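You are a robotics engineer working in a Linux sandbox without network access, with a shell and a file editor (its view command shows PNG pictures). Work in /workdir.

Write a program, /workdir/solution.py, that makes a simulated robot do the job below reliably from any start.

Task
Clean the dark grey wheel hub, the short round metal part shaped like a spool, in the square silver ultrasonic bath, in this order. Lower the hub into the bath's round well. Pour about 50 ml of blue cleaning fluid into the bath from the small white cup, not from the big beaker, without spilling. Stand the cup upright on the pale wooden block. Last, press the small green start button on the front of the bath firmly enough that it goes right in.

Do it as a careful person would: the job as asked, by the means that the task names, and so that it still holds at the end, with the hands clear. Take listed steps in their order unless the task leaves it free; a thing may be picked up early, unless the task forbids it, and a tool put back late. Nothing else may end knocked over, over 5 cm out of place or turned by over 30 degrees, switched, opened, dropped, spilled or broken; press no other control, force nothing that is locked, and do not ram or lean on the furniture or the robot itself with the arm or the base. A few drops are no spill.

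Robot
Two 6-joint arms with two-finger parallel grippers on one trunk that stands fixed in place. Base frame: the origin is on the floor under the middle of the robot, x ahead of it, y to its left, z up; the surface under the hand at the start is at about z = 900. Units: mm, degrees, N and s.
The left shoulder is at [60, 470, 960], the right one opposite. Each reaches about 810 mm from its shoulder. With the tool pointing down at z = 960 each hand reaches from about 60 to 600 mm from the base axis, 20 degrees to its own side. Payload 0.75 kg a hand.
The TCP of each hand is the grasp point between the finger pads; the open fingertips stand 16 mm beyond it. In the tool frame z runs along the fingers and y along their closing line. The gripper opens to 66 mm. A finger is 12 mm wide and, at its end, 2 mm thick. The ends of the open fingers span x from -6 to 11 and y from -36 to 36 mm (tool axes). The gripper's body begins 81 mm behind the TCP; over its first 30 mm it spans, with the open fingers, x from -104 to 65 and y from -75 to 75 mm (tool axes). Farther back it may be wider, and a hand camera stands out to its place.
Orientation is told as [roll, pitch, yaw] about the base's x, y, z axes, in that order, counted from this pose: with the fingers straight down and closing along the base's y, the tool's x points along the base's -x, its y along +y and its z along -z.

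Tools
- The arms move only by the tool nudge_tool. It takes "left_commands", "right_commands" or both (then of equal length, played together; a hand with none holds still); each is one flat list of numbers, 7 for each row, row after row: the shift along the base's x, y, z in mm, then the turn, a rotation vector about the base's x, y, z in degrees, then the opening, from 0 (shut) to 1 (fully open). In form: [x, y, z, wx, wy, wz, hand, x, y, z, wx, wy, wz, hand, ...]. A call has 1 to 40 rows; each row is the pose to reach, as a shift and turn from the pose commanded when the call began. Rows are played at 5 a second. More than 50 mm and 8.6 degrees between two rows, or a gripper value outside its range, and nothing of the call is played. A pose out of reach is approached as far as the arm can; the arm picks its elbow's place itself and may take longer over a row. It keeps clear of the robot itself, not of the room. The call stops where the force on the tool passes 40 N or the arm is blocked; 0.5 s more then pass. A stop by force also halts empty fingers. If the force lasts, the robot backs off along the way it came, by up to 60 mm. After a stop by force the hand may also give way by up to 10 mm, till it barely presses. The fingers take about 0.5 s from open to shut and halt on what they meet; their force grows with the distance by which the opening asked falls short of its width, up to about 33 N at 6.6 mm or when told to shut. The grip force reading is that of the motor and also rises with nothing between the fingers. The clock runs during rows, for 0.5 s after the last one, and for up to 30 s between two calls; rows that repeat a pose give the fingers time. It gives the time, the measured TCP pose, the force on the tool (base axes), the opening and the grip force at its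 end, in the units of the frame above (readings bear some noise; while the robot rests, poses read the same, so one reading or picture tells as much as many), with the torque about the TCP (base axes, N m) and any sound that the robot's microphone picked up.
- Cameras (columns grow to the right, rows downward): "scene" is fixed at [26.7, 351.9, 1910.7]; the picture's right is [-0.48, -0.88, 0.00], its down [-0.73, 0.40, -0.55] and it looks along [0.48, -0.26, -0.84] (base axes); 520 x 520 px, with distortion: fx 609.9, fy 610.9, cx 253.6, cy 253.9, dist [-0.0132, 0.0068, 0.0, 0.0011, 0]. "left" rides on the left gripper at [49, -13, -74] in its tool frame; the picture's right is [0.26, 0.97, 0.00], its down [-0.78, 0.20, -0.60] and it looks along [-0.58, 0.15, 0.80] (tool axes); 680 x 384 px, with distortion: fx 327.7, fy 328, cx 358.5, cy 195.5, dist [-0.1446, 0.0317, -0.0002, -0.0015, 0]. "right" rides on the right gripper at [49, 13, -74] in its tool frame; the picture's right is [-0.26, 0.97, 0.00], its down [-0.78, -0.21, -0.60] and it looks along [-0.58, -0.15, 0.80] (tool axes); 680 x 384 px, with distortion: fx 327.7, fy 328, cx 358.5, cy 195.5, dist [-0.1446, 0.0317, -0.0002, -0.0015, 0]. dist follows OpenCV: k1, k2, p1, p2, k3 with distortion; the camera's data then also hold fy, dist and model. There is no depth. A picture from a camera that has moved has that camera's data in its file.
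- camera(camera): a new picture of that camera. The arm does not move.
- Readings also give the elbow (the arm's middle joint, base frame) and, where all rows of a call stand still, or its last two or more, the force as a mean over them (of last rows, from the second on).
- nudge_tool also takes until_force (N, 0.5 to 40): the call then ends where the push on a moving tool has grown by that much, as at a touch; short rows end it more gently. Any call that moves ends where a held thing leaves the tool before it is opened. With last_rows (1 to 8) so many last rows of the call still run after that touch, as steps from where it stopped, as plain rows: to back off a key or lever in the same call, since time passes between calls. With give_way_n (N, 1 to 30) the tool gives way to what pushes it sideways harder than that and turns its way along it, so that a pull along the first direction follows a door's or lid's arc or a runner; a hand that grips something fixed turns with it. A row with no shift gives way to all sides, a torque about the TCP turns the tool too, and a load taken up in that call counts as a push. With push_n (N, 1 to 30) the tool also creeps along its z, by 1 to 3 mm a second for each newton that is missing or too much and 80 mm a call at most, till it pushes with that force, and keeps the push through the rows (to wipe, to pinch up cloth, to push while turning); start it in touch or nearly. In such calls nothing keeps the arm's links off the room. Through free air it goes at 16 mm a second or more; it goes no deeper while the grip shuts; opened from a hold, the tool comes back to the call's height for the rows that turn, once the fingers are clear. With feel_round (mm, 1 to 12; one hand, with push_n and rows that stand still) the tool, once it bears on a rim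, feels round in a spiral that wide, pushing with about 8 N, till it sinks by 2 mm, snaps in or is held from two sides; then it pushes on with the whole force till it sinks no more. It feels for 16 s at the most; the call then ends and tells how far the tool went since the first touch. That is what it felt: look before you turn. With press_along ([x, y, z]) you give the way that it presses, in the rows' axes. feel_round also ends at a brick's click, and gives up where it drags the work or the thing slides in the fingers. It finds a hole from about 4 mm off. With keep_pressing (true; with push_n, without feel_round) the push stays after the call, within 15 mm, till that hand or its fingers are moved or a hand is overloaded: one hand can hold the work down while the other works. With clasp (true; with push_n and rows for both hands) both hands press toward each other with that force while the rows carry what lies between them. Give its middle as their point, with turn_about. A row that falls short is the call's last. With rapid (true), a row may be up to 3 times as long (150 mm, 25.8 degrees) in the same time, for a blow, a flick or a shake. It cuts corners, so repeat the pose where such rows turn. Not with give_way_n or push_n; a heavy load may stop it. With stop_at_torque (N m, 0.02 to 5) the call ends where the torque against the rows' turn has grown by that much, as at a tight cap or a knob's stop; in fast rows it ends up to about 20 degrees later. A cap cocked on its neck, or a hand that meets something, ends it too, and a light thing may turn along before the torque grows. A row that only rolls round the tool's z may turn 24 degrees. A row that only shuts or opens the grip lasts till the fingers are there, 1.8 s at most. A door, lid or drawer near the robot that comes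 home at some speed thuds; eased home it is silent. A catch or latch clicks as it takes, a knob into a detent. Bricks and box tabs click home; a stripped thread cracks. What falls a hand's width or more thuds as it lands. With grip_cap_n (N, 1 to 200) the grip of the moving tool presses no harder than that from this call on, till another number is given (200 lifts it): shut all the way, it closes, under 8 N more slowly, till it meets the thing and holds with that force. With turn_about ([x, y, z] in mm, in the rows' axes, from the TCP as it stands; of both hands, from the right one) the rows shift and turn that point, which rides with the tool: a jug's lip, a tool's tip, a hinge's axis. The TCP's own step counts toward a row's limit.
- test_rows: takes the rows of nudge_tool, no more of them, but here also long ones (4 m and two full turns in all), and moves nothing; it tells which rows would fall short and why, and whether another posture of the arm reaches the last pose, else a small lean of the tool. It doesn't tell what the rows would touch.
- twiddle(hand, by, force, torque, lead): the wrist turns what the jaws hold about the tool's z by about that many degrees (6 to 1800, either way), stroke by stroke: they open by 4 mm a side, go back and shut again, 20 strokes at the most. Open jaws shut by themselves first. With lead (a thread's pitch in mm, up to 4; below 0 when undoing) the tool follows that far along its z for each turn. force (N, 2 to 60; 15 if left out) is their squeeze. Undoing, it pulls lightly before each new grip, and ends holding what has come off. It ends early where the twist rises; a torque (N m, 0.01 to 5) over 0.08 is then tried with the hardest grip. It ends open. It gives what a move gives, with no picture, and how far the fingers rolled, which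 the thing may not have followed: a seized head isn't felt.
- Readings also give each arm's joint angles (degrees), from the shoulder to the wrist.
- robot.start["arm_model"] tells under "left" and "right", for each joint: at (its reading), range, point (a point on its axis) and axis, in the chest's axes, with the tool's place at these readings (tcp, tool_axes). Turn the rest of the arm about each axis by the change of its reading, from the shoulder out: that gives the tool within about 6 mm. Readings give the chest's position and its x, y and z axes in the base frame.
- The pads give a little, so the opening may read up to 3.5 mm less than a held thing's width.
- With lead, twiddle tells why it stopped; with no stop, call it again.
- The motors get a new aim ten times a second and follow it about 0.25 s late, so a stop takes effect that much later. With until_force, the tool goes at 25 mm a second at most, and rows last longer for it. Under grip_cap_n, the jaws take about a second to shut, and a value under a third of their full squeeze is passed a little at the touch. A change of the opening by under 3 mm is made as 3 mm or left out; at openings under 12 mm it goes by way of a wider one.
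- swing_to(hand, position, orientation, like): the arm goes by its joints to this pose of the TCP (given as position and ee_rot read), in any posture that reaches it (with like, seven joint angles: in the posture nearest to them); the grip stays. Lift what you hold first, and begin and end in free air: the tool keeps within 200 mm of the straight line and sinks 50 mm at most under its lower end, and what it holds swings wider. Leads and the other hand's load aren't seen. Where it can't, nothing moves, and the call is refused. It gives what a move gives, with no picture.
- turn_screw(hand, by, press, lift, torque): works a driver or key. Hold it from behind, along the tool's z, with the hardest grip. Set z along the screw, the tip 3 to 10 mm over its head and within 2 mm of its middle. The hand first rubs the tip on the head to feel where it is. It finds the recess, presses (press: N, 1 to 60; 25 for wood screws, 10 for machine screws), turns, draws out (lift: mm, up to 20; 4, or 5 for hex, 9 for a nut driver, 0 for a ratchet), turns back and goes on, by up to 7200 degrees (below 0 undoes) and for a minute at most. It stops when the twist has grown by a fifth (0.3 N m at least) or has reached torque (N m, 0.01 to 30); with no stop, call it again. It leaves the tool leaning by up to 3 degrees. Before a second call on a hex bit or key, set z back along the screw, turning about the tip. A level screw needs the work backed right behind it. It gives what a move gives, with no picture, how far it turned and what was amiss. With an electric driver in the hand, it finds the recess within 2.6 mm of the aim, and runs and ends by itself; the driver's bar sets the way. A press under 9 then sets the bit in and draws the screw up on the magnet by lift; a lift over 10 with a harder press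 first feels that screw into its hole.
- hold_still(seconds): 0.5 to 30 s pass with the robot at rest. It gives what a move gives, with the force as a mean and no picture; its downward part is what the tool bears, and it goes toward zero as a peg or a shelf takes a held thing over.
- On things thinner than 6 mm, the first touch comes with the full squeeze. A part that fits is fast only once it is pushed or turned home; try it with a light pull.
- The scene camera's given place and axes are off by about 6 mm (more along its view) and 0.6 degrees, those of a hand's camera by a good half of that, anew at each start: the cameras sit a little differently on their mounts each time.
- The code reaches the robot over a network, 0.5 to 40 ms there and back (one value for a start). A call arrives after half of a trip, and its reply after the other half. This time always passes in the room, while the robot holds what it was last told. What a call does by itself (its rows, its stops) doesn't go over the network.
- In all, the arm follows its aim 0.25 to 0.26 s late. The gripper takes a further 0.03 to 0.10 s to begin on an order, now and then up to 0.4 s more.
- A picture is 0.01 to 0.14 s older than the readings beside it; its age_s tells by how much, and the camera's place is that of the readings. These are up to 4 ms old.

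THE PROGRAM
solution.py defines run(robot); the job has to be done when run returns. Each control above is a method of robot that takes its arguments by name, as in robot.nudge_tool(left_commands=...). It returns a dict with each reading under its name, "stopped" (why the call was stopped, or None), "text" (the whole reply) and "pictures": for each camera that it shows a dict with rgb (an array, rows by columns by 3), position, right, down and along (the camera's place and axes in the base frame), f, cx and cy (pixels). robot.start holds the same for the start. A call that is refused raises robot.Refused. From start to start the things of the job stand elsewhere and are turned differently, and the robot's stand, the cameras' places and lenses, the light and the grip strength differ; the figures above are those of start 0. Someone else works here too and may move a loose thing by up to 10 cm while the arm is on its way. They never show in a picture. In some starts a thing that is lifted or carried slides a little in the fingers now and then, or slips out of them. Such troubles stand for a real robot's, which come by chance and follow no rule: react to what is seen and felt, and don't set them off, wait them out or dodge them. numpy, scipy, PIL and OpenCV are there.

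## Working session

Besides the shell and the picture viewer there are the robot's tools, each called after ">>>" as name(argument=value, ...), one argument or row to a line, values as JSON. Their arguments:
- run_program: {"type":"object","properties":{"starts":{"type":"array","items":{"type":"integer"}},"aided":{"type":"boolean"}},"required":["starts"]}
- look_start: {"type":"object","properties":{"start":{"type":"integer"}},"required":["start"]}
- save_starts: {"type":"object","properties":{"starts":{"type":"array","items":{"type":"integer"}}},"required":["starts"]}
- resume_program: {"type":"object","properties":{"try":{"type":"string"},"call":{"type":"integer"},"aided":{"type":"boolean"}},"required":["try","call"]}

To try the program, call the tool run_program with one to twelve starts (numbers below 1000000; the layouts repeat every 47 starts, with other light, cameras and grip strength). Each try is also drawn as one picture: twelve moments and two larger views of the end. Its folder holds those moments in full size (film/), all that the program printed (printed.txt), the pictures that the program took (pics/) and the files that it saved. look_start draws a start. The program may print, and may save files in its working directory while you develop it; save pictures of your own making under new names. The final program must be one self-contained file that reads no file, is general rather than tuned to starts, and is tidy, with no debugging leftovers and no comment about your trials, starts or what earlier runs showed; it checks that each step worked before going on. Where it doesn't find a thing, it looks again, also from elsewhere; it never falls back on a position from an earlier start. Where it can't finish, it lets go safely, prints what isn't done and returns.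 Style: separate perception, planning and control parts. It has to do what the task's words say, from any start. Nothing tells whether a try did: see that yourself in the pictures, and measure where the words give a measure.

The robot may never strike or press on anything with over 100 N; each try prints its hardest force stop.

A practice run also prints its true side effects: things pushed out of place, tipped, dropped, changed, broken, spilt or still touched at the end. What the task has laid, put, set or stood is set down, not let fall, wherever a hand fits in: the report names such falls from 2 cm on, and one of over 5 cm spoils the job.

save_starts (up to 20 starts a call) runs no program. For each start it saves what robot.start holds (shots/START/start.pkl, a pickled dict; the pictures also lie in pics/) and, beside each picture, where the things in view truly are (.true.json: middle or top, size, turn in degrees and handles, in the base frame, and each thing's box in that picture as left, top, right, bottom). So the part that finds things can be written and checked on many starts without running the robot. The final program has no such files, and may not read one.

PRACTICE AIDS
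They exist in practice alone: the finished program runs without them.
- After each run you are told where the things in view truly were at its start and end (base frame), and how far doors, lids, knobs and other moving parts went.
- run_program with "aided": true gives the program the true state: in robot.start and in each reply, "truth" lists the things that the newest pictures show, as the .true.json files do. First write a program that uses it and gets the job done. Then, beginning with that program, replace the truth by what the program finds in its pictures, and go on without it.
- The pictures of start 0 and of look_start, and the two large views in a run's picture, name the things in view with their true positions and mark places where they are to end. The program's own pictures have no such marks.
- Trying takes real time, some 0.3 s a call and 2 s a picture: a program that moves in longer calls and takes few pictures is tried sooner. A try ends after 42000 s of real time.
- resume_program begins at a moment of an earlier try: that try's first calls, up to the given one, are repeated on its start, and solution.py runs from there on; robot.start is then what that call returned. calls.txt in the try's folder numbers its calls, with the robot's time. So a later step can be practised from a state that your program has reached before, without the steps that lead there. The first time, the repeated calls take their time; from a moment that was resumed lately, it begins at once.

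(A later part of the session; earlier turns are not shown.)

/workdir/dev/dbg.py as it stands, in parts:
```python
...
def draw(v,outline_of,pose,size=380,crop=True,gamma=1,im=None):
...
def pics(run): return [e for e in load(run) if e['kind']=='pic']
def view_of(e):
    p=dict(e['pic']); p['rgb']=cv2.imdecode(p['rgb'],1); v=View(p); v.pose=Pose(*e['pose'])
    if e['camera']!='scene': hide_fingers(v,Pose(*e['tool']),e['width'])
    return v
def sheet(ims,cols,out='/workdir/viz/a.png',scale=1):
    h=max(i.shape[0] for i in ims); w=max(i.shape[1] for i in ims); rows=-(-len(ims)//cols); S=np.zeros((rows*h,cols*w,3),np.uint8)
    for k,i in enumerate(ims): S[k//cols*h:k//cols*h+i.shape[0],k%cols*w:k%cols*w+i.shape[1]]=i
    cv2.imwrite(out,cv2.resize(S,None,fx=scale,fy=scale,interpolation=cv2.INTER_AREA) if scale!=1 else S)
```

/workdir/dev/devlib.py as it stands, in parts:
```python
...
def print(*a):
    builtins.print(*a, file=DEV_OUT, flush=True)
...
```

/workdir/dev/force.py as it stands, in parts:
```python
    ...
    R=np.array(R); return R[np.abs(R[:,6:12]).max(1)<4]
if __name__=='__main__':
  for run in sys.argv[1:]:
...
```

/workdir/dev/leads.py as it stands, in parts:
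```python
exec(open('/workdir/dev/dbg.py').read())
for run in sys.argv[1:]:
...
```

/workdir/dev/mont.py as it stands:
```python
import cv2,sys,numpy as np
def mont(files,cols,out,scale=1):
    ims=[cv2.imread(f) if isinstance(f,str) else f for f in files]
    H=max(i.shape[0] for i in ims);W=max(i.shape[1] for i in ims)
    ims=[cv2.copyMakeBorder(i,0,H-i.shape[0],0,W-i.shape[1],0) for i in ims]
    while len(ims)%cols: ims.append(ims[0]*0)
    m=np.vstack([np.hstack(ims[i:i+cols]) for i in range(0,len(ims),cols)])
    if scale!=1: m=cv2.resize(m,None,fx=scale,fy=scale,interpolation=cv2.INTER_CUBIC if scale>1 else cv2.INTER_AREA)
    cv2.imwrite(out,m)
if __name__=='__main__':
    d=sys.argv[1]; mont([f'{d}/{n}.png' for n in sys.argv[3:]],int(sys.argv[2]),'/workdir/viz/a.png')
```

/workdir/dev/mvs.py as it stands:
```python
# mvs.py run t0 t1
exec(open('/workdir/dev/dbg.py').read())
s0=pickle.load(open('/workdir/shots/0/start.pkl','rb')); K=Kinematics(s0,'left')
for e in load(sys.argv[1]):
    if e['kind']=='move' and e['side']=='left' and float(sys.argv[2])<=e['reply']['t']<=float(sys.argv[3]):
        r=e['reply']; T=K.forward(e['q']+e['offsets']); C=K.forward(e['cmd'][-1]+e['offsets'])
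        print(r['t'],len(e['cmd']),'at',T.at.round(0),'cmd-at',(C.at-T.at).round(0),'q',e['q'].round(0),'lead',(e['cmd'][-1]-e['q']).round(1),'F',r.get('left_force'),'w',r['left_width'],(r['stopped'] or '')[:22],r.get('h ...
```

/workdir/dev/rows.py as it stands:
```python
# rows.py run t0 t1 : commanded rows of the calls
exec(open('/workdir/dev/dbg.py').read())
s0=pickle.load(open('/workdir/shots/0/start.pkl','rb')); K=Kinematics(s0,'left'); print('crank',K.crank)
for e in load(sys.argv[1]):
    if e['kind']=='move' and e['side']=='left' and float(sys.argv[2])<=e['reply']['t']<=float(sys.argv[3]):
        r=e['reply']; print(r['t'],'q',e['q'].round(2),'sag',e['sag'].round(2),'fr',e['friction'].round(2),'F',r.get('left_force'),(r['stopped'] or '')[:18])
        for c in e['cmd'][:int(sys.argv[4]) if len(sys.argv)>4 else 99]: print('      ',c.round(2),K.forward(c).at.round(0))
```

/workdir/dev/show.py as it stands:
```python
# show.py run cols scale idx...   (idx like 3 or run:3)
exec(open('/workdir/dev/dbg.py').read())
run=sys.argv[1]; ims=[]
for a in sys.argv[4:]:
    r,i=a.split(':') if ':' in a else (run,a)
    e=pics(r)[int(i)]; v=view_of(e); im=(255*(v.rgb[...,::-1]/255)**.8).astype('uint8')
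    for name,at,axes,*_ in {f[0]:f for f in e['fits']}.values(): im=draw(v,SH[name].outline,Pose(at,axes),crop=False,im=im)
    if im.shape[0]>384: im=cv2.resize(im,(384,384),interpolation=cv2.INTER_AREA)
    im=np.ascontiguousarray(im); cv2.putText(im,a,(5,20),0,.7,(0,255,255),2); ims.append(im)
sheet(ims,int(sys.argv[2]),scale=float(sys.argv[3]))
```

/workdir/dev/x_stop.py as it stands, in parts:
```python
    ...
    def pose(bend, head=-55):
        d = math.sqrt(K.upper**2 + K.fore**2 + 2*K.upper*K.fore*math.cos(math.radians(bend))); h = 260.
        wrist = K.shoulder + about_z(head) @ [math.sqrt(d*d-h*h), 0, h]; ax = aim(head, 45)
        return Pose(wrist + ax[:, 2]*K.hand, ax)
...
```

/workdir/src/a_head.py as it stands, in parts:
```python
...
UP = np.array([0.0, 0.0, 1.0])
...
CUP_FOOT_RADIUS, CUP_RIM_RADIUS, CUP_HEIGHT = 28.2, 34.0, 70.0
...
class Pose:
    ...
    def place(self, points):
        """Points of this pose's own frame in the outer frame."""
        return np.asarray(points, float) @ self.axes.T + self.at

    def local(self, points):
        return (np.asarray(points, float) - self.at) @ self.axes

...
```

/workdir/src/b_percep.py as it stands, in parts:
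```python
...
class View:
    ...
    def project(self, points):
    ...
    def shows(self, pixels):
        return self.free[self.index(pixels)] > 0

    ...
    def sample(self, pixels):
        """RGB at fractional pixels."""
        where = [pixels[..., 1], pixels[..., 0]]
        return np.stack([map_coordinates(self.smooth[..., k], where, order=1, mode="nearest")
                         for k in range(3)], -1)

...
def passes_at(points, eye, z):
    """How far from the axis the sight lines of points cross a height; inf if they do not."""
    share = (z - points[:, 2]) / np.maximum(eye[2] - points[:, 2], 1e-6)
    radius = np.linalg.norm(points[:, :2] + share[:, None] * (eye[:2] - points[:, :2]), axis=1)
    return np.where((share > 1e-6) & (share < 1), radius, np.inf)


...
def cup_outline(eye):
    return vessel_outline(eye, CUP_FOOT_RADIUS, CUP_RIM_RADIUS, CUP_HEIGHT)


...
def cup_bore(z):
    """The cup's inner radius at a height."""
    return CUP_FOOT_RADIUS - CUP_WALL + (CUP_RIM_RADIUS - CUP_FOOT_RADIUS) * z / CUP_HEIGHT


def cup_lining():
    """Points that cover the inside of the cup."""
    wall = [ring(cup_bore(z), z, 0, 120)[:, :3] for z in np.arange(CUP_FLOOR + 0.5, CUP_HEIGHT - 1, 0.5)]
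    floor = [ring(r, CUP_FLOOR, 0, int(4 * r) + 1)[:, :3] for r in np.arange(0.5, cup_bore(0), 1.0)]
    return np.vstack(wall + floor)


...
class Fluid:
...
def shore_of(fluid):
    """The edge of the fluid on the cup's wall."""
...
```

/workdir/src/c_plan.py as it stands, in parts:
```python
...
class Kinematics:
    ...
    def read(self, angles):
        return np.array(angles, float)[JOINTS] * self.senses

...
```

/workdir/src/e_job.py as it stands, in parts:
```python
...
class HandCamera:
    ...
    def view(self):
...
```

>>> run_program(
  starts=[1,6],
  aided=true,
)

```text
start 1: the program ran to its end; ended at 52 s after 27 calls; force stops 1, the hardest at 40 N; side effects: none; picture: runs/020_start1/film.png
truly, at the start (base frame, mm): wheel hub with a proud bearing middle [276.0, 215.0, 922.0], turned 82.0 degrees; ultrasonic bath middle [581.0, 247.0, 970.0], turned -91.0 degrees; degreaser cup middle [373.0, 142.0, 935.0], turned -171.0 degrees; pine offcut middle [477.0, -117.0, 917.0], turned 79.0 degrees; ultrasonic bath start button middle [474.0, 183.0, 935.0], slid to -0.0 (shut 0.0, open 4.0); beaker of cleaning fluid middle [418.0, 380.0, 965.0], turned 90.0 degrees; tarnished brass strip middle [279.0, -465.0, 906.0], turned 90.0 degrees; red charger lead middle [401.0, 565.0, 908.0]; red charger clip middle [438.0, 610.0, 946.0], turned 90.0 degrees; oily rag middle [320.0, 294.0, 902.0], its own corners [[375.0, 267.0, 901.0], [373.0, 267.0, 903.0], [265.0, 269.0, 903.0], [266.0, 269.0, 901.0]], 72% lying open; hub bearing middle [276.0, 215.0, 950.0], slid to 0.0 (shut 0.0, open 9.0); rusty steel bar middle [338.0, -250.0, 906.0], turned -90.0 degrees; greasy sprocket middle [310.0, -700.0, 901.0], turned 90.0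 degrees; car charger dial middle [597.0, 608.0, 975.0], turned to 0.0 degrees (shut 0.0, open 140.0); black charger lead middle [401.0, 735.0, 908.0]; bench polisher switch middle [565.0, -250.0, 934.0], turned to -14.0 degrees (shut -14.0, open 14.0)
truly, at the end (base frame, mm): wheel hub with a proud bearing middle [276.0, 215.0, 922.0], turned 82.0 degrees; ultrasonic bath middle [581.0, 247.0, 970.0], turned -91.0 degrees; degreaser cup middle [373.0, 142.0, 935.0], turned -171.0 degrees; pine offcut middle [477.0, -117.0, 917.0], turned 79.0 degrees; ultrasonic bath start button middle [474.0, 183.0, 935.0], slid to -0.0 (shut 0.0, open 4.0); tarnished brass strip middle [279.0, -465.0, 906.0], turned 90.0 degrees; rusty steel bar middle [338.0, -250.0, 906.0], turned -90.0 degrees; greasy sprocket middle [310.0, -700.0, 901.0], turned 90.0 degrees; speaker strip middle [763.0, 109.0, 1315.0], turned -97.0 degrees; 3 mm drills box middle [725.0, -69.0, 1398.0], turned -90.0 degrees; speaker strips drawer middle [767.0, 98.0, 1323.0], slid to 0.0 (shut 0.0, open 115.0); hub bearing middle [276.0, 215.0, 950.0], slid to 0.0 (shut 0.0, open 9.0); wire wheel and mop middle [638.0, -250.0, 1030.0], turned to 0.0 degrees (shut 0.0, open 360.0); lamp strips drawer middle [767.0, 98.0, 1395.0], slid to 0.0 (shut 0.0, open 115.0); 4 mm drills box middle [729.0, -161.0, 1398.0], turned -84.0 degrees; earth strip middle [760.0, 226.0, 1315.0], turned -95.0 degrees
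truly, parts that move: ultrasonic bath start button slides from 0 (shut) to 4 (open) mm: -0 at the start, -0 to -0 on the way, -0 at the end; hub bearing slides from 0 (shut) to 9 (open) mm: 0 at the start, 0 to 0 on the way, 0 at the end; car charger dial turns from 0 (shut) to 140 (open) degrees: 0 at the start, 0 to 0 on the way, 0 at the end; bench polisher switch turns from -14 (shut) to 14 (open) degrees: -14 at the start, -14 to -14 on the way, -14 at the end; wire wheel and mop turns from 0 (shut) to 360 (open) degrees: 0 at the start, 0 to 0 on the way, 0 at the end; speaker strips drawer slides from 0 (shut) to 115 (open) mm: 0 at the start, 0 to 0 on the way, 0 at the end; lamp strips drawer slides from 0 (shut) to 115 (open) mm: 0 at the start, 0 to 0 on the way, 0 at the end
there          t8.7 cmd [30.2 25.8 80.1] lead [ 1.1 -3.1  1.1] F27 
swing          t9.5 cmd [30. 26. 80.] lead [ 0.2 -1.9  0.8] F36 
down 8 rows    t11.8 cmd [38. 26. 72.] lead [ 0.1 -1.   0. ] F9 
hold           t14.5 cmd [38. 26. 72.] lead [ 0.1 -1.   0. ] F11 
up 8 rows      t16.9 cmd [30. 26. 80.] lead [-3.4  0.5 -0.5] F11 
hold           t19.6 cmd [30. 26. 80.] lead [-3.4  0.5 -0.6] F11 
down 2 rows    t20.7 cmd [38. 26. 72.] lead [-1.4  2.3 -1.6] F10 
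up 2 rows      t21.9 cmd [30. 26. 80.] lead [-3.3  0.6 -0.8] F11 
elbow +8       t23.4 cmd [30. 34. 72.] lead [-2.9  0.5 -0.8] F24 stopped in row 3 (le
  swing        t24.1 cmd [30. 34. 72.] lead [-2.8  0.5 -0.7] F36 
hold           t26.9 cmd [30. 34. 72.] lead [-2.8  0.5 -0.7] F36 
elbow -8       t28.2 cmd [30. 26. 80.] lead [-1.9 -2.4  1. ] F18 
hold           t30.9 cmd [30. 26. 80.] lead [-1.8 -2.4  1. ] F30 
wrist +20      t32.7 cmd [ 30.  26. 100.] lead [-1.8  0.5 -0.1] F3 
wrist -20      t34.4 cmd [30. 26. 80.] lead [-2.1  0.7 -0.7] F21 
swing          t35.1 cmd [30. 26. 80.] lead [-2.1 -0.3 -0.1] F32 
swing in       t36.6 cmd [12. 62. 62.] lead [-2.6  0.3 -0.4] F29 
swing out      t38.0 cmd [30. 26. 80.] lead [ 0.2 -1.7  0.6] F36 
swing in       t39.4 cmd [12. 62. 62.] lead [-2.5  0.2 -0.4] F28 
swing out      t40.9 cmd [30. 26. 80.] lead [ 0.3 -2.   0.7] F36 
rows in 2      t42.0 cmd [12. 62. 62.] lead [-2.6  0.  -0.1] F29 
rows out 2     t43.2 cmd [30. 26. 80.] lead [ 0.  -1.6  0.6] F35 
rows in 4      t44.7 cmd [12. 62. 62.] lead [-2.1 -0.3 -0.3] F29 
rows out 4     t46.3 cmd [30. 26. 80.] lead [ 0.3 -1.9  0.6] F36 
rows in 10     t49.0 cmd [12. 62. 62.] lead [-2.4  0.  -0.2] F29 
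rows out 10    t51.7 cmd [30. 26. 80.] lead [ 0.2 -1.7  0.5] F35

start 6: the program ran to its end; ended at 51 s after 26 calls; force stops 0; side effects: none; picture: runs/020_start6/film.png
truly, at the start (base frame, mm): wheel hub with a proud bearing middle [251.0, 119.0, 922.0], turned 112.0 degrees; ultrasonic bath middle [627.0, 48.0, 970.0], turned -103.0 degrees; degreaser cup middle [415.0, -11.0, 935.0], turned -160.0 degrees; pine offcut middle [446.0, -209.0, 917.0], turned -92.0 degrees; ultrasonic bath start button middle [509.0, 8.0, 935.0], slid to -0.0 (shut 0.0, open 4.0); red charger clip middle [438.0, 510.0, 946.0], turned 90.0 degrees; red charger lead middle [401.0, 465.0, 908.0]; tarnished brass strip middle [279.0, -565.0, 906.0], turned 90.0 degrees; black charger clip middle [438.0, 590.0, 946.0], turned 90.0 degrees; rusty steel bar middle [338.0, -350.0, 906.0], turned -90.0 degrees; beaker of cleaning fluid middle [418.0, 280.0, 965.0], turned 90.0 degrees; black charger lead middle [401.0, 635.0, 908.0]; car charger dial middle [597.0, 508.0, 975.0], turned to 0.0 degrees (shut 0.0, open 140.0); bench polisher switch middle [565.0, -350.0, 934.0], turned to -14.0 degrees (shut -14.0, open 14.0); oily rag middle [320.0, 194.0, 902.0], its own corners [[375.0, 167.0, 901.0], [373.0, 167.0, 903.0], [265.0, 169.0, 903.0], [266.0, 169.0, 901.0]], 72% lying open; wire wheel and mop middle [638.0, -350.0, 1030.0], turned to 0.0 degrees (shut 0.0, open 360.0)
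truly, at the end (base frame, mm): wheel hub with a proud bearing middle [251.0, 119.0, 922.0], turned 112.0 degrees; ultrasonic bath middle [627.0, 48.0, 970.0], turned -103.0 degrees; degreaser cup middle [415.0, -11.0, 935.0], turned -160.0 degrees; pine offcut middle [446.0, -209.0, 917.0], turned -92.0 degrees; ultrasonic bath start button middle [509.0, 8.0, 935.0], slid to -0.0 (shut 0.0, open 4.0); tarnished brass strip middle [279.0, -565.0, 906.0], turned 90.0 degrees; rusty steel bar middle [338.0, -350.0, 906.0], turned -90.0 degrees; hub bearing middle [251.0, 119.0, 950.0], slid to 0.0 (shut 0.0, open 9.0); speaker strips drawer middle [767.0, -2.0, 1323.0], slid to 0.0 (shut 0.0, open 115.0); beaker of cleaning fluid middle [418.0, 280.0, 965.0], turned 90.0 degrees; earth strips drawer middle [767.0, 112.0, 1323.0], slid to 0.0 (shut 0.0, open 115.0); bench polisher switch middle [565.0, -350.0, 934.0], turned to -14.0 degrees (shut -14.0, open 14.0); oily rag middle [320.0, 194.0, 902.0], its own corners [[375.0, 167.0, 901.0], [373.0, 167.0, 903.0], [265.0, 169.0, 903.0], [266.0, 169.0, 901.0]], 72% lying open; lamp strips drawer middle [767.0, -2.0, 1395.0], slid to 0.0 (shut 0.0, open 115.0); wire wheel and mop middle [638.0, -350.0, 1030.0], turned to 0.0 degrees (shut 0.0, open 360.0); speaker relays drawer middle [767.0, 112.0, 1395.0], slid to 0.0 (shut 0.0, open 115.0)
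truly, parts that move: ultrasonic bath start button slides from 0 (shut) to 4 (open) mm: -0 at the start, -0 to -0 on the way, -0 at the end; car charger dial turns from 0 (shut) to 140 (open) degrees: 0 at the start, 0 to 0 on the way, 0 at the end; bench polisher switch turns from -14 (shut) to 14 (open) degrees: -14 at the start, -14 to -14 on the way, -14 at the end; wire wheel and mop turns from 0 (shut) to 360 (open) degrees: 0 at the start, 0 to 0 on the way, 0 at the end; hub bearing slides from 0 (shut) to 9 (open) mm: 0 at the start, 0 to 0 on the way, 0 at the end; earth strips drawer slides from 0 (shut) to 115 (open) mm: 0 at the start, 0 to 0 on the way, 0 at the end; speaker strips drawer slides from 0 (shut) to 115 (open) mm: 0 at the start, 0 to 0 on the way, 0 at the end; lamp strips drawer slides from 0 (shut) to 115 (open) mm: 0 at the start, 0 to 0 on the way, 0 at the end
there          t8.9 cmd [30.7 24.5 80.9] lead [-0.5  0.6 -0.4] F4 
swing          t9.7 cmd [30. 26. 80.] lead [-1.4  0.  -0.2] F24 
down 8 rows    t12.0 cmd [38. 26. 72.] lead [ 0.5 -2.1  0.8] F21 
hold           t14.8 cmd [38. 26. 72.] lead [ 0.4 -2.1  0.8] F28 
up 8 rows      t17.2 cmd [30. 26. 80.] lead [-2.2 -1.5  0.6] F14 
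hold           t19.9 cmd [30. 26. 80.] lead [-2.  -1.5  0.6] F19 
down 2 rows    t21.1 cmd [38. 26. 72.] lead [-1.3  0.9 -0.9] F6 
up 2 rows      t22.2 cmd [30. 26. 80.] lead [-1.9 -1.5  1.2] F33 
elbow +8       t23.3 cmd [30. 34. 72.] lead [-1.6 -2.1  0.9] F39 
hold           t26.1 cmd [30. 34. 72.] lead [-1.6 -2.1  0.9] F32 
elbow -8       t27.2 cmd [30. 26. 80.] lead [-0.3 -4.8  2.2] F15 
hold           t30.0 cmd [30. 26. 80.] lead [-0.3 -4.7  2.2] F9 
wrist +20      t31.7 cmd [ 30.  26. 100.] lead [-0.1 -1.2  0.4] F33 
wrist -20      t33.4 cmd [30. 26. 80.] lead [-0.9  0.4 -0.6] F16 
swing          t34.2 cmd [30. 26. 80.] lead [-0.9  0.  -0.3] F17 
swing in       t35.6 cmd [12. 62. 62.] lead [-2.4  0.2 -0.4] F28 
swing out      t37.0 cmd [30. 26. 80.] lead [ 0.1 -1.8  0.5] F34 
swing in       t38.5 cmd [12. 62. 62.] lead [-2.4  0.2 -0.4] F27 
swing out      t39.9 cmd [30. 26. 80.] lead [ 0.2 -1.9  0.5] F34 
rows in 2      t41.1 cmd [12. 62. 62.] lead [-2.1 -0.4 -0.1] F27 
rows out 2     t42.2 cmd [30. 26. 80.] lead [ 0.3 -2.4  0.9] F35 
rows in 4      t43.7 cmd [12. 62. 62.] lead [-1.9 -0.7 -0.1] F26 
rows out 4     t45.3 cmd [30. 26. 80.] lead [ 0.4 -2.2  0.7] F35 
rows in 10     t48.0 cmd [12. 62. 62.] lead [-2.4  0.2 -0.5] F27 
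rows out 10    t50.8 cmd [30. 26. 80.] lead [-0.2 -1.2  0.3] F34
```

```bash
cd /workdir && python3 dev/rows.py 18.6 105 111.5 30;  python3 dev/mvs.py 18.6 100 140
```

```text
crank 11.221929538577225
106.2 q [ -37.7   48.7   26.8   12.8   42.6 -152.6] sag [ 0.03 -2.89 -0.48 -0.5  -1.68  0.59] fr [0.16 0.89 0.45 0.1  0.22 0.09] F [18.0, -13.8, 7.8] 
       [ -30.87   45.32   23.65  -18.67   55.02 -150.28] [ 632.   67. 1132.]
       [ -31.38   45.34   23.77  -16.66   54.21 -150.15] [ 634.   66. 1132.]
       [ -32.     45.37   23.97  -14.14   53.18 -150.03] [ 635.   64. 1131.]
       [ -32.75   45.42   24.28  -11.06   51.88 -149.95] [ 638.   62. 1130.]
       [ -33.6    45.5    24.67   -7.48   50.37 -150.16] [ 640.   60. 1129.]
       [ -34.49   45.63   25.1    -3.61   48.74 -150.33] [ 642.   58. 1128.]
       [ -35.33   45.82   25.53    0.26   47.16 -150.66] [ 645.   56. 1127.]
       [ -36.07   46.05   25.88    3.84   45.76 -151.1 ] [ 647.   54. 1126.]
       [ -36.68   46.29   26.15    6.93   44.6  -151.57] [ 649.   52. 1125.]
       [ -37.15   46.52   26.34    9.44   43.7  -152.02] [ 650.   51. 1124.]
       [ -37.52   46.72   26.46   11.46   43.01 -152.42] [ 652.   50. 1123.]
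       [ -37.82   46.91   26.56   13.19   42.43 -152.79] [ 652.   49. 1123.]
       [ -37.82   46.91   26.56   13.19   42.43 -152.79] [ 652.   49. 1123.]
107.7 q [ -37.9   48.7   26.8   14.1   44.5 -153.9] sag [ 0.04 -2.68 -0.69  0.29  0.05 -0.1 ] fr [0.16 0.89 0.45 0.1  0.22 0.09] F [-8.3, 8.7, -5.7] 
       [ -37.82   45.75   25.44   12.94   43.07 -152.54] [ 649.   52. 1144.]
       [ -37.82   45.75   25.44   12.94   43.07 -152.54] [ 649.   52. 1144.]
       [ -37.82   45.75   25.44   12.94   43.07 -152.54] [ 649.   52. 1144.]
       [ -37.81   47.13   26.03   13.98   44.59 -153.48] [ 652.   53. 1118.]
       [ -37.81   47.13   26.03   13.98   44.59 -153.48] [ 652.   53. 1118.]
110.0 q [ -37.9   45.3   28.5   13.2   46.1 -144.1] sag [ 0.04 -2.46 -0.69 -0.22 -0.06  0.51] fr [0.16 0.89 0.45 0.1  0.16 0.09] F [-10.3, 7.7, -3.2] stopped in row 9 (
       [ -37.86   46.24   26.11   13.88   44.44 -153.39] [ 650.   54. 1129.]
       [ -37.86   46.24   26.11   13.88   44.44 -148.8 ] [ 650.   54. 1129.]
       [ -37.86   46.24   26.11   13.88   44.44 -144.3 ] [ 650.   54. 1129.]
       [ -37.86   46.24   26.11   13.88   44.44 -144.3 ] [ 650.   54. 1129.]
       [ -37.86   46.24   26.11   13.88   44.44 -144.3 ] [ 650.   54. 1129.]
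       [ -37.86   46.24   26.11   13.88   44.44 -144.3 ] [ 650.   54. 1129.]
       [ -38.04   40.74   25.97   12.71   49.07 -143.18] [ 628.   68. 1183.]
       [ -38.07   36.13   25.97   11.87   53.56 -142.27] [ 607.   84. 1224.]
       [ -38.07   36.13   25.97   11.87   53.56 -142.27] [ 607.   84. 1224.]
       [ -38.08   37.29   31.62   12.95   48.3  -144.11] [ 620.   73. 1182.]
       [ -38.12   37.29   42.51   15.83   37.76 -148.61] [ 632.   64. 1128.]
       [ -38.3    26.28   59.27   18.74   31.17 -154.98] [ 601.   85. 1141.]
       [ -38.52   17.81   71.94   21.37   27.26 -161.01] [ 571.  106. 1144.]
       [ -38.66   13.58   77.84   22.71   25.76 -164.16] [ 554.  117. 1145.]
       [ -40.26   15.63   75.92   18.4    27.28 -162.35] [ 547.   96. 1133.]
       [ -42.73   16.07   74.35   12.39   29.23 -160.27] [ 525.   69. 1133.]
       [ -46.49   16.85   72.01    3.99   32.32 -158.08] [ 489.   29. 1132.]
       [ -51.3    17.97   69.23   -5.72   36.28 -156.69] [ 436.  -18. 1132.]
       [ -56.45   19.28   66.66  -15.21   40.26 -156.49] [ 372.  -62. 1131.]
       [ -57.09   30.37   56.77  -15.8    38.88 -156.43] [ 392. -106. 1091.]
       [ -57.29   39.35   46.62  -15.     40.25 -157.4 ] [ 408. -134. 1061.]
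       [ -57.35   41.23   39.81  -13.61   45.01 -159.29] [ 410. -137. 1079.]
       [ -57.37   40.07   35.63  -12.7    49.08 -160.63] [ 406. -131. 1115.]
       [ -57.37   40.07   35.63  -12.7    49.08 -160.63] [ 406. -131. 1115.]
       [ -57.39   44.37   36.21  -13.51   45.7  -159.54] [ 414. -145. 1067.]
       [ -57.41   47.51   36.21  -14.23   42.64 -158.54] [ 420. -155. 1037.]
       [ -57.41   47.51   36.21  -14.23   42.64 -158.54] [ 420. -155. 1037.]
       [ -57.44   46.35   28.21  -12.4    50.17 -161.09] [ 415. -147. 1093.]
       [ -57.46   46.35   20.78  -11.26   57.43 -163.01] [ 408. -136. 1130.]
       [ -57.46   46.35   20.78  -11.26   57.43 -163.01] [ 408. -136. 1130.]
110.8 q [ -37.9   45.5   28.    12.5   46.3 -143.3] sag [ 0.04 -2.46 -0.69 -0.22 -0.06  0.51] fr [0.16 0.89 0.45 0.1  0.16 0.09] F [3.2, -2.4, -4.2] 
       [ -37.86   42.84   27.81   12.98   46.04 -143.59] [ 639.   61. 1152.]
102.7 25 at [ 627.   67. 1103.] cmd-at [-3. -1. 14.] q [ -30.   47.   24.  -20.   58. -151.] lead [-0.1 -2.   2.1 -0.6 -1.9  0.7] F [-21.8, 13.0, -8.1] w 58.2  
106.2 13 at [ 653.   47. 1095.] cmd-at [-4.  2. 25.] q [ -38.   49.   27.   13.   43. -153.] lead [-0.1 -1.8 -0.2  0.4 -0.2 -0.2] F [18.0, -13.8, 7.8] w 58.2  
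107.7 5 at [ 651.   50. 1090.] cmd-at [-3.  3. 26.] q [ -38.   49.   27.   14.   44. -154.] lead [ 0.1 -1.6 -0.8 -0.1  0.1  0.4] F [-8.3, 8.7, -5.7] w 58.2  
110.0 33 at [ 641.   56. 1114.] cmd-at [-218. -226.  -93.] q [ -38.   45.   28.   13.   46. -144.] lead [-19.6  11.5  -7.1 -26.    1.9 -16.5] F [-10.3, 7.7, -3.2] w 58.2 stopped in row 9 (left 
110.8 1 at [ 640.   54. 1115.] cmd-at [-5.  6. 36.] q [ -38.   46.   28.   12.   46. -143.] lead [ 0.  -2.7 -0.2  0.5 -0.3 -0.3] F [3.2, -2.4, -4.2] w 58.2  
118.6 36 at [ 377.  -84. 1094.] cmd-at [ 0. -4. 14.] q [ -57.   25.   63.  -16.   39. -156.] lead [-0.2  0.  -1.9 -0.1  0.1 -0. ] F [-12.8, 19.2, -7.5] w 58.2  
126.1 35 at [ 423. -169. 1007.] cmd-at [ 0. -1. 14.] q [ -58.   57.   22.  -13.   48. -161.] lead [-0.  -0.4 -1.  -0.2 -0.3  0. ] F [-9.3, 15.4, -1.2] w 58.2  
128.5 8 at [ 427. -171.  956.] cmd-at [-1. -1.  5.] q [ -57.   61.   23.  -12.   47. -163.] lead [-0.1 -0.5  0.4 -0.  -0.6 -0.2] F [-15.5, 25.8, -0.5] w 58.2  
136.1 34 at [437.  15. 972.] cmd-at [ 1. -2.  5.] q [-63.  28.  85.  65.  43. -88.] lead [-0.1 -0.2 -0.5  0.1  0.1 -0. ] F [1.1, -4.5, 4.1] w 65.9  
138.2 7 at [486.  -2. 943.] cmd-at [ 9.  1. 13.] q [-59.  37.  74.  62.  41. -83.] lead [ 0.7 -0.3 -1.4  0.3 -0.1  0.3] F [-18.9, 21.0, 1.4] w 0.0  click
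139.7 5 at [442.  11. 972.] cmd-at [-2.  1. 27.] q [-62.  29.  82.  63.  44. -86.] lead [-0.2 -2.8  0.3  0.4  0.2 -0.3] F [11.6, -18.5, -3.0] w 0.0  
```

```bash
cd /workdir && for s in 0 1 4 5 6 7; do echo "== $s"; grep -nE "cup (held)? ?at|fluid|grip \[" runs/018_start$s/out.txt | grep -A2 -E " cup " | awk '/ p[0-9]+ /{printf "\n%s %s lean %s sup %s", $2,$5,"", ""; match($0,/lean [0-9.]+ sup [0-9.]+/); printf " %s", substr($0,RSTART,RLENGTH)} /fluid/{sub(/^[0-9]+: */,""); printf " | %s",$0} /grip/{match($0,/grip .* tilt [0-9.]+/); printf " | %s", substr($0,RSTART,RLENGTH)}'; echo; done | cut -c1-190
```

```text
== 0

p0 at lean  sup  lean 0.0 sup 0.83 | grip [-1.7  3.7 63.7] tilt 40.4 | grip [-1.9  4.2 64.4] tilt 41.7
p18 at lean  sup  lean 0.4 sup 0.92 | fluid 88.2 5.2 0.008
p19 at lean  sup  lean 1.0 sup 0.89 | fluid 89.0 7.7 0.029
p20 at lean  sup  lean 2.1 sup 0.49 | fluid 81.3 3.4 0.004
p21 at lean  sup  lean 2.1 sup 0.66 | fluid 87.1 6.3 0.013
p22 at lean  sup  lean 1.5 sup 1.00 | fluid 87.6 5.9 0.011
p23 held lean  sup  lean 1.8 sup 0.85 | grip [ 1.4  6.8 27.1] tilt 43.9
p24 held lean  sup  lean 2.0 sup 0.87 | grip [ 1.4  6.8 27.1] tilt 44.0 | fluid 88.8 tilt 8.0 cup lean 4.0 0.006 ('true', 1)
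p25 held lean  sup  lean 7.2 sup 1.00 | grip [ 1.9  7.  27.6] tilt 43.3 | fluid 90.4 tilt 10.4 cup lean 10.0 0.0 ('true', 6)
p28 held lean  sup  lean 25.6 sup 1.00 | grip [ 1.2  6.9 27.2] tilt 43.8 | fluid 93.2 tilt 26.7 cup lean 25.4 0.001 ('true', 25)
p29 held lean  sup  lean 3.0 sup 0.94 | grip [ 1.2  7.2 25.6] tilt 41.9 | fluid 86.8 tilt 12.5 cup lean 6.9 0.01 ('true', 3) | The hub is in the bath, the fluid poured, the cup on the block 
== 1

p0 at lean  sup  lean 0.0 sup 0.83 | grip [-1.   1.1 63.6] tilt 26.0 | grip [-1.1  1.2 64.1] tilt 26.0
p18 at lean  sup  lean 1.3 sup 0.68 | fluid 82.3 6.2 0.017
p19 at lean  sup  lean 0.4 sup 0.88 | fluid 85.5 10.3 0.019
p20 at lean  sup  lean 1.6 sup 0.55 | fluid 77.9 2.7 0.001
p21 at lean  sup  lean 0.6 sup 0.96 | fluid 81.0 2.4 0.0
p22 at lean  sup  lean 0.7 sup 0.97 | fluid 82.2 1.8 0.0
p23 held lean  sup  lean 0.6 sup 0.93 | grip [-3.7  6.4 28. ] tilt 44.8
p24 held lean  sup  lean 0.6 sup 0.92 | grip [-3.7  6.3 28. ] tilt 44.8 | fluid 85.0 tilt 7.8 cup lean 2.9 0.005 ('true', 0)
p25 held lean  sup  lean 3.4 sup 0.97 | grip [-3.7  6.3 27.8] tilt 46.1 | fluid 86.7 tilt 2.7 cup lean 2.8 0.003 ('true', 3)
p28 held lean  sup  lean 31.6 sup 0.86 | grip [-3.4  6.4 27.9] tilt 46.2 | fluid 81.7 tilt 27.2 cup lean 28.7 0.003 ('true', 32)
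p29 held lean  sup  lean 6.4 sup 1.00 | grip [-4.1  6.4 26.3] tilt 42.1 | fluid 83.1 tilt 9.0 cup lean 7.3 0.001 ('true', 7)
p32 at lean  sup  lean 0.5 sup 0.96 | fluid 43.1 0.0 0.0 | The hub is in the bath, the fluid poured, the cup on the block and the bath started.
== 4

p0 at lean  sup  lean 0.0 sup 0.89 | grip [-1.1  1.9 63.6] tilt 31.1 | grip [-1.3  2.2 63.5] tilt 31.1
p18 at lean  sup  lean 1.0 sup 0.77 | fluid 77.3 10.5 0.031
p19 at lean  sup  lean 0.6 sup 1.00 | fluid 79.0 5.6 0.01
p20 at lean  sup  lean 2.2 sup 0.55 | fluid 74.0 3.3 0.003
p21 at lean  sup  lean 0.7 sup 0.96 | fluid 76.9 3.1 0.0
p22 at lean  sup  lean 1.1 sup 1.00 | fluid 77.9 1.7 0.0
p23 held lean  sup  lean 1.6 sup 0.82 | grip [-4.3  6.  28.4] tilt 46.0
p24 held lean  sup  lean 1.9 sup 0.89 | grip [-4.2  6.  28.4] tilt 46.3 | fluid 79.6 tilt 2.6 cup lean 0.3 0.003 ('true', 1)
p25 held lean  sup  lean 20.2 sup 0.73 | grip [-2.8  3.4 38.8] tilt 24.5 | fluid 77.4 tilt 27.2 cup lean 21.3 0.003 ('true', 20)
p27 held lean  sup  lean 12.8 sup 0.73 | grip [-2.8  2.5 37.9] tilt 25.6 | fluid 94.5 tilt 25.2 cup lean 13.4 0.03 ('true', 15)
p34 at lean  sup  lean 0.5 sup 0.91 | fluid 76.8 4.4 0.005
p35 at lean  sup  lean 0.6 sup 0.98 | fluid 77.3 5.7 0.007
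p36 at lean  sup  lean 1.0 sup 0.95 | fluid 75.1 2.9 0.003
p37 at lean  sup  lean 0.5 sup 0.97 | fluid 76.6 3.1 0.0
p38 at lean  sup  lean 1.1 sup 1.00 | fluid 77.7 2.3 0.001
p39 held lean  sup  lean 0.4 sup 1.00 | grip [-4.9  6.8 27.6] tilt 45.4
p40 held lean  sup  lean 0.4 sup 1.00 | grip [-4.9  6.8 27.6] tilt 45.3 | fluid 79.9 tilt 6.5 cup lean 1.5 0.007 ('true', 0)
p41 held lean  sup  lean 2.9 sup 0.94 | grip [-5.   6.8 27.4] tilt 46.4 | fluid 83.0 tilt 7.4 cup lean 1.1 0.007 ('true', 3)
p44 held lean  sup  lean 34.0 sup 0.84 | grip [-4.6  7.6 27.9] tilt 45.7 | fluid 75.9 tilt 29.7 cup lean 32.2 0.002 ('true', 35)
p45 held lean  sup  lean 7.5 sup 1.00 | grip [-4.8  7.  27.5] tilt 45.3 | fluid 76.2 tilt 8.8 cup lean 8.1 0.006 ('true', 7) | The hub is in the bath, the fluid poured, the cup on the block 
== 5

p0 at lean  sup  lean 0.0 sup 0.89 | grip [-0.2  0.1 63.9] tilt 26.1 | grip [-0.7  0.6 65.5] tilt 27.9
p18 at lean  sup  lean 1.3 sup 0.88 | fluid 86.0 10.0 0.046
p19 at lean  sup  lean 0.9 sup 0.96 | fluid 85.0 8.8 0.018
p20 at lean  sup  lean 1.0 sup 0.93 | fluid 85.5 2.0 0.0
p21 at lean  sup  lean 1.1 sup 0.90 | fluid 87.6 1.3 0.0
p22 at lean  sup  lean 1.0 sup 0.99 | fluid 87.5 2.9 0.0
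p23 held lean  sup  lean 0.9 sup 0.94 | grip [-6.2  5.4 24.4] tilt 44.6
p24 held lean  sup  lean 0.9 sup 0.95 | grip [-6.2  5.5 24.4] tilt 44.7 | fluid 89.5 tilt 7.9 cup lean 2.1 0.001 ('true', 0)
p25 held lean  sup  lean 2.6 sup 0.97 | grip [-6.4  5.3 24. ] tilt 45.6 | fluid 90.5 tilt 1.5 cup lean 2.2 0.0 ('true', 3)
p28 held lean  sup  lean 29.0 sup 0.90 | grip [-6.1  5.3 22.6] tilt 43.4 | fluid 83.1 tilt 27.8 cup lean 29.1 0.003 ('true', 29)
p29 held lean  sup  lean 3.8 sup 0.90 | grip [-6.4  5.4 21.4] tilt 39.5 | fluid 86.0 tilt 8.2 cup lean 6.3 0.0 ('true', 5) | The hub is in the bath, the fluid poured, the cup on the block an
== 6

p0 at lean  sup  lean 0.0 sup 0.89 | grip [-1.8  3.1 63.9] tilt 35.7 | grip [-1.9  3.6 63.7] tilt 35.9
p18 at lean  sup  lean 3.7 sup 0.67 | fluid 66.8 4.1 0.015
p19 at lean  sup  lean 1.3 sup 0.81 | fluid 66.7 7.6 0.029
p20 at lean  sup  lean 1.5 sup 0.68 | fluid 74.1 3.1 0.002
p21 at lean  sup  lean 0.4 sup 0.94 | fluid 66.2 2.5 0.002
p22 at lean  sup  lean 0.4 sup 0.90 | fluid 65.9 3.3 0.008
p23 held lean  sup  lean 0.3 sup 0.83 | grip [ 7.1  7.9 22.8] tilt 43.8
p24 held lean  sup  lean 0.4 sup 0.83 | grip [ 7.1  7.9 22.8] tilt 43.8 | fluid 65.7 tilt 3.8 cup lean 0.3 0.006 ('true', 0)
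p25 held lean  sup  lean 11.3 sup 0.87 | grip [ 8.1  7.7 23.6] tilt 43.1 | fluid 69.6 tilt 13.1 cup lean 12.4 0.002 ('true', 10)
p28 held lean  sup  lean 35.7 sup 1.00 | grip [ 7.   8.4 22.8] tilt 43.4 | fluid 60.1 tilt 35.9 cup lean 35.9 0.003 ('true', 35)
p29 held lean  sup  lean 9.3 sup 0.87 | grip [ 7.1  8.3 22.8] tilt 43.6 | fluid 63.0 tilt 11.0 cup lean 10.2 0.01 ('true', 8) | The hub is in the bath, the fluid poured, the cup on the block
== 7

p0 at lean  sup  lean 0.0 sup 0.89 | grip [ 0.7 -4.1 64.1] tilt 29.1 | grip [-0.2  1.3 64. ] tilt 30.8
p25 at lean  sup  lean 0.5 sup 0.89 | fluid 89.9 4.5 0.007
p26 at lean  sup  lean 1.1 sup 0.77 | fluid 88.3 5.6 0.017
p27 at lean  sup  lean 1.5 sup 0.51 | fluid 85.3 3.5 0.004
p28 at lean  sup  lean 0.2 sup 0.83 | fluid 89.8 3.5 0.003
p29 at lean  sup  lean 0.3 sup 0.89 | fluid 88.3 5.5 0.049
p30 held lean  sup  lean 0.7 sup 0.89 | grip [ 7.4 -4.2 27.7] tilt 44.6
p31 held lean  sup  lean 0.7 sup 0.89 | grip [ 7.4 -4.2 27.7] tilt 44.6 | fluid 88.7 tilt 7.7 cup lean 0.6 0.039 ('true', 0)
p32 held lean  sup  lean 1.0 sup 0.89 | grip [ 7.5 -4.7 28.2] tilt 43.9 | fluid 93.7 tilt 8.2 cup lean 3.2 0.006 ('true', 1)
p35 held lean  sup  lean 25.7 sup 1.00 | grip [ 7.5 -4.2 27.8] tilt 44.4 | fluid 90.5 tilt 25.7 cup lean 25.5 0.005 ('true', 25)
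p36 held lean  sup  lean 2.4 sup 0.85 | grip [ 7.4 -4.  27.5] tilt 44.8 | fluid 86.2 tilt 13.8 cup lean 7.6 0.046 ('true', 2) | The hub is in the bath, the fluid poured, the cup on the block
```

```bash
cd /workdir && cat > dev/fl.py <<'EOF'
exec(open('/workdir/dev/dbg.py').read())
def level_only(view,cup,up):
    points = cup_lining()
    pixels = view.project(cup.place(points))
    seen = view.shows(pixels) & (passes_at(points, cup.local(view.pose.at), CUP_HEIGHT) < cup_bore(CUP_HEIGHT) - 2)
    if seen.sum() < 500: return None
    points, red = points[seen], view.sample(pixels[seen])[:, 0]
    wet = np.clip((0.55 - red / max(np.percentile(red, 85), 80.0)) / 0.3, 0, 1)
    heights = points @ up; order = np.argsort(heights)
    level = heights[order][np.cumsum(wet[order] - 0.5).argmax()]
    return Fluid(up,level,float(np.mean(np.abs((heights<level)-wet)>0.6)))
if __name__=='__main__':
  ims=[]
  for run in sys.argv[1:]:
    o=[]
    for i,e in enumerate(pics(run)):
        if e['camera']!='left': continue
        for name,at,axes,sup,inv,note in e['fits']:
            if name!='cup': continue
            v=view_of(e); p=Pose(at,axes)
            f=level_only(v,p,p.axes[2] if note else UP)
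            if f: o.append('%d%s:%.0f(%.0f°)'%(i,'h' if note else '',f.volume,p.lean))
            if f and (note or len(o)==5) and len(sys.argv)<=3:
                sh=shore_of(f)
                ims.append(draw(v,lambda eye: np.vstack([cup_outline(eye), sh[passes_at(sh, eye, CUP_HEIGHT) < cup_bore(CUP_HEIGHT) - 1]]),p,gamma=.8)); cv2.putText(ims[-1],'%s:%d'%(run,i),(5,20),0,.7,(0,255,255),2)
    print(run,' '.join(o))
  if ims: sheet(ims,4)
EOF
python3 dev/fl.py 18.0 18.1 18.4 18.5 18.6 18.7; python3 dev/fl.py 18.1 18.7 >/dev/null
```

```text
18.0 18:88(0°) 19:90(1°) 20:87(2°) 21:91(2°) 22:91(2°) 23h:91(2°) 24h:92(2°) 25h:92(7°) 28h:90(26°) 29h:91(3°)
18.1 18:81(1°) 19:80(0°) 20:81(2°) 21:81(1°) 22:81(1°) 23h:82(1°) 24h:83(1°) 25h:83(3°) 28h:80(32°) 29h:84(6°) 32:85(0°)
18.4 18:79(1°) 19:79(1°) 20:77(2°) 21:77(1°) 22:77(1°) 23h:79(2°) 24h:79(2°) 25h:79(20°) 27h:82(13°) 34:76(0°) 35:77(1°) 36:77(1°) 37:79(0°) 38:79(1°) 39h:78(0°) 40h:78(0°) 41h:79(3°) 44h:75(34°) 45h:78(8°)
18.5 18:88(1°) 19:85(1°) 20:85(1°) 21:88(1°) 22:87(1°) 23h:88(1°) 24h:88(1°) 25h:89(3°) 28h:83(29°) 29h:88(4°)
18.6 18:66(4°) 19:68(1°) 20:77(2°) 21:68(0°) 22:66(0°) 23h:67(0°) 24h:68(0°) 25h:70(11°) 28h:62(36°) 29h:65(9°)
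18.7 25:92(1°) 26:92(1°) 27:91(2°) 28:92(0°) 29:90(0°) 30h:93(1°) 31h:93(1°) 32h:94(1°) 35h:89(26°) 36h:91(2°)
```

View /workdir/viz/a.png

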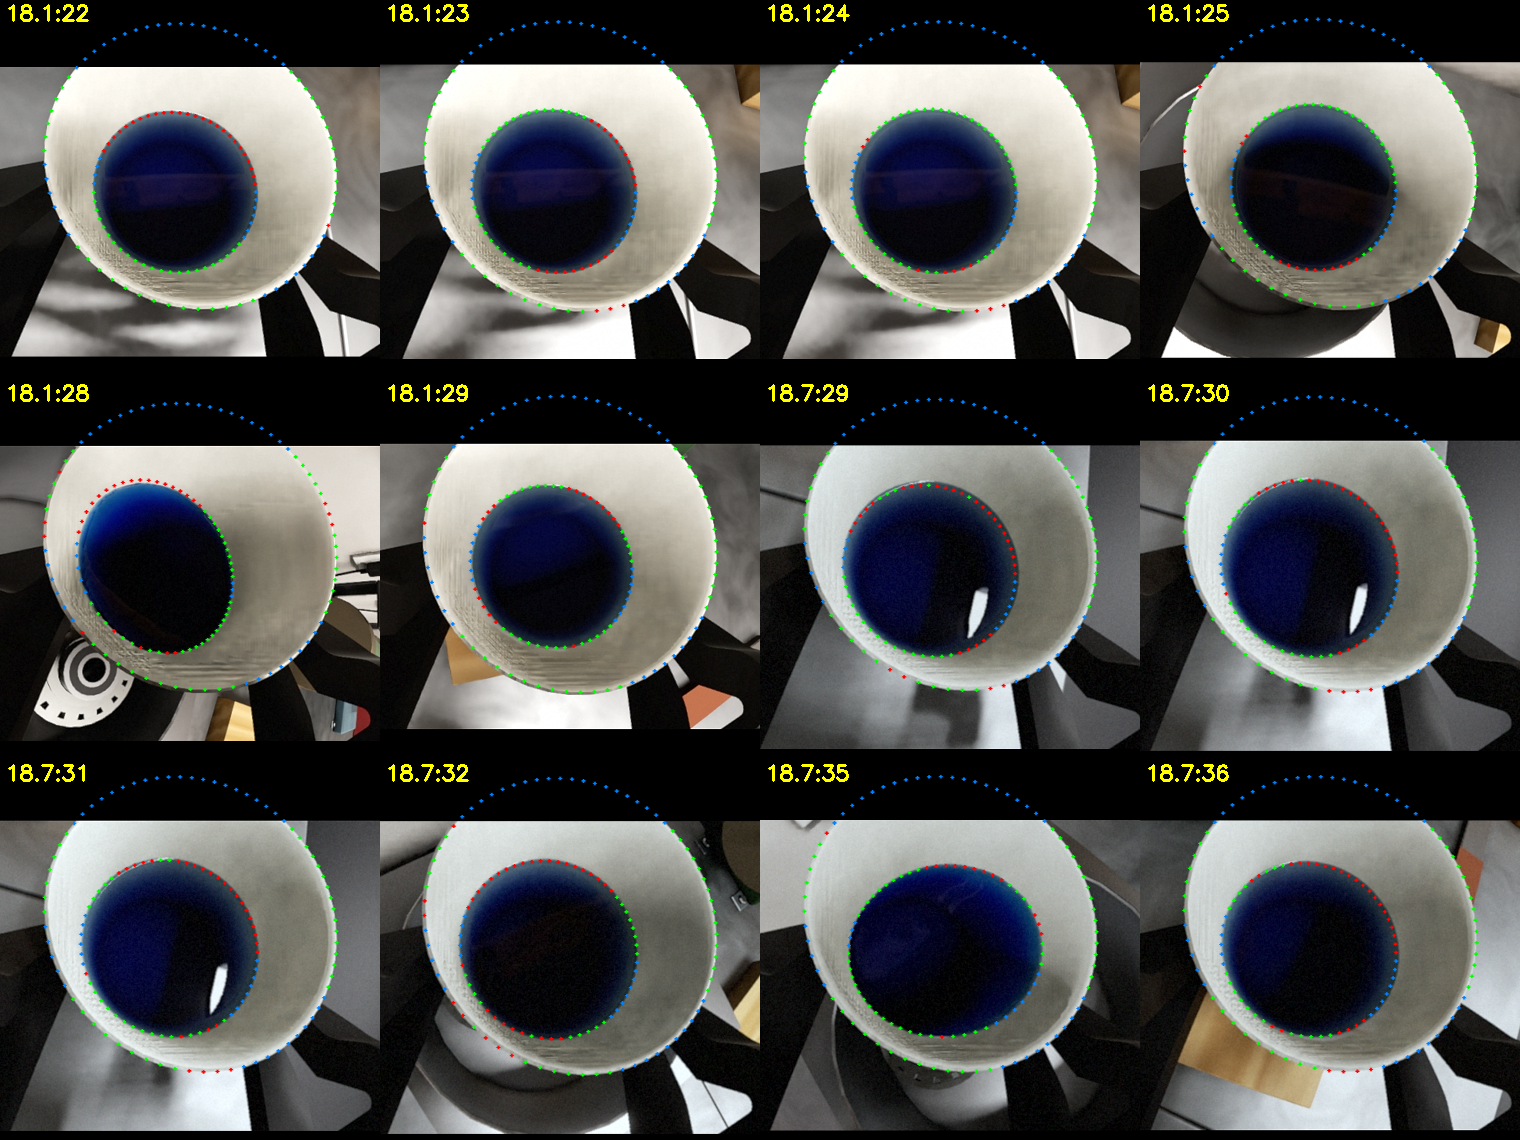

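```bash
cd /workdir && python3 dev/show.py 18.0 3 0.75 19 20 21 18.6:19 18.6:20 18.6:21 18.7:26 18.7:27 18.7:28 18.4:20 18.1:18 18.6:18
```

```text
(no output)
```

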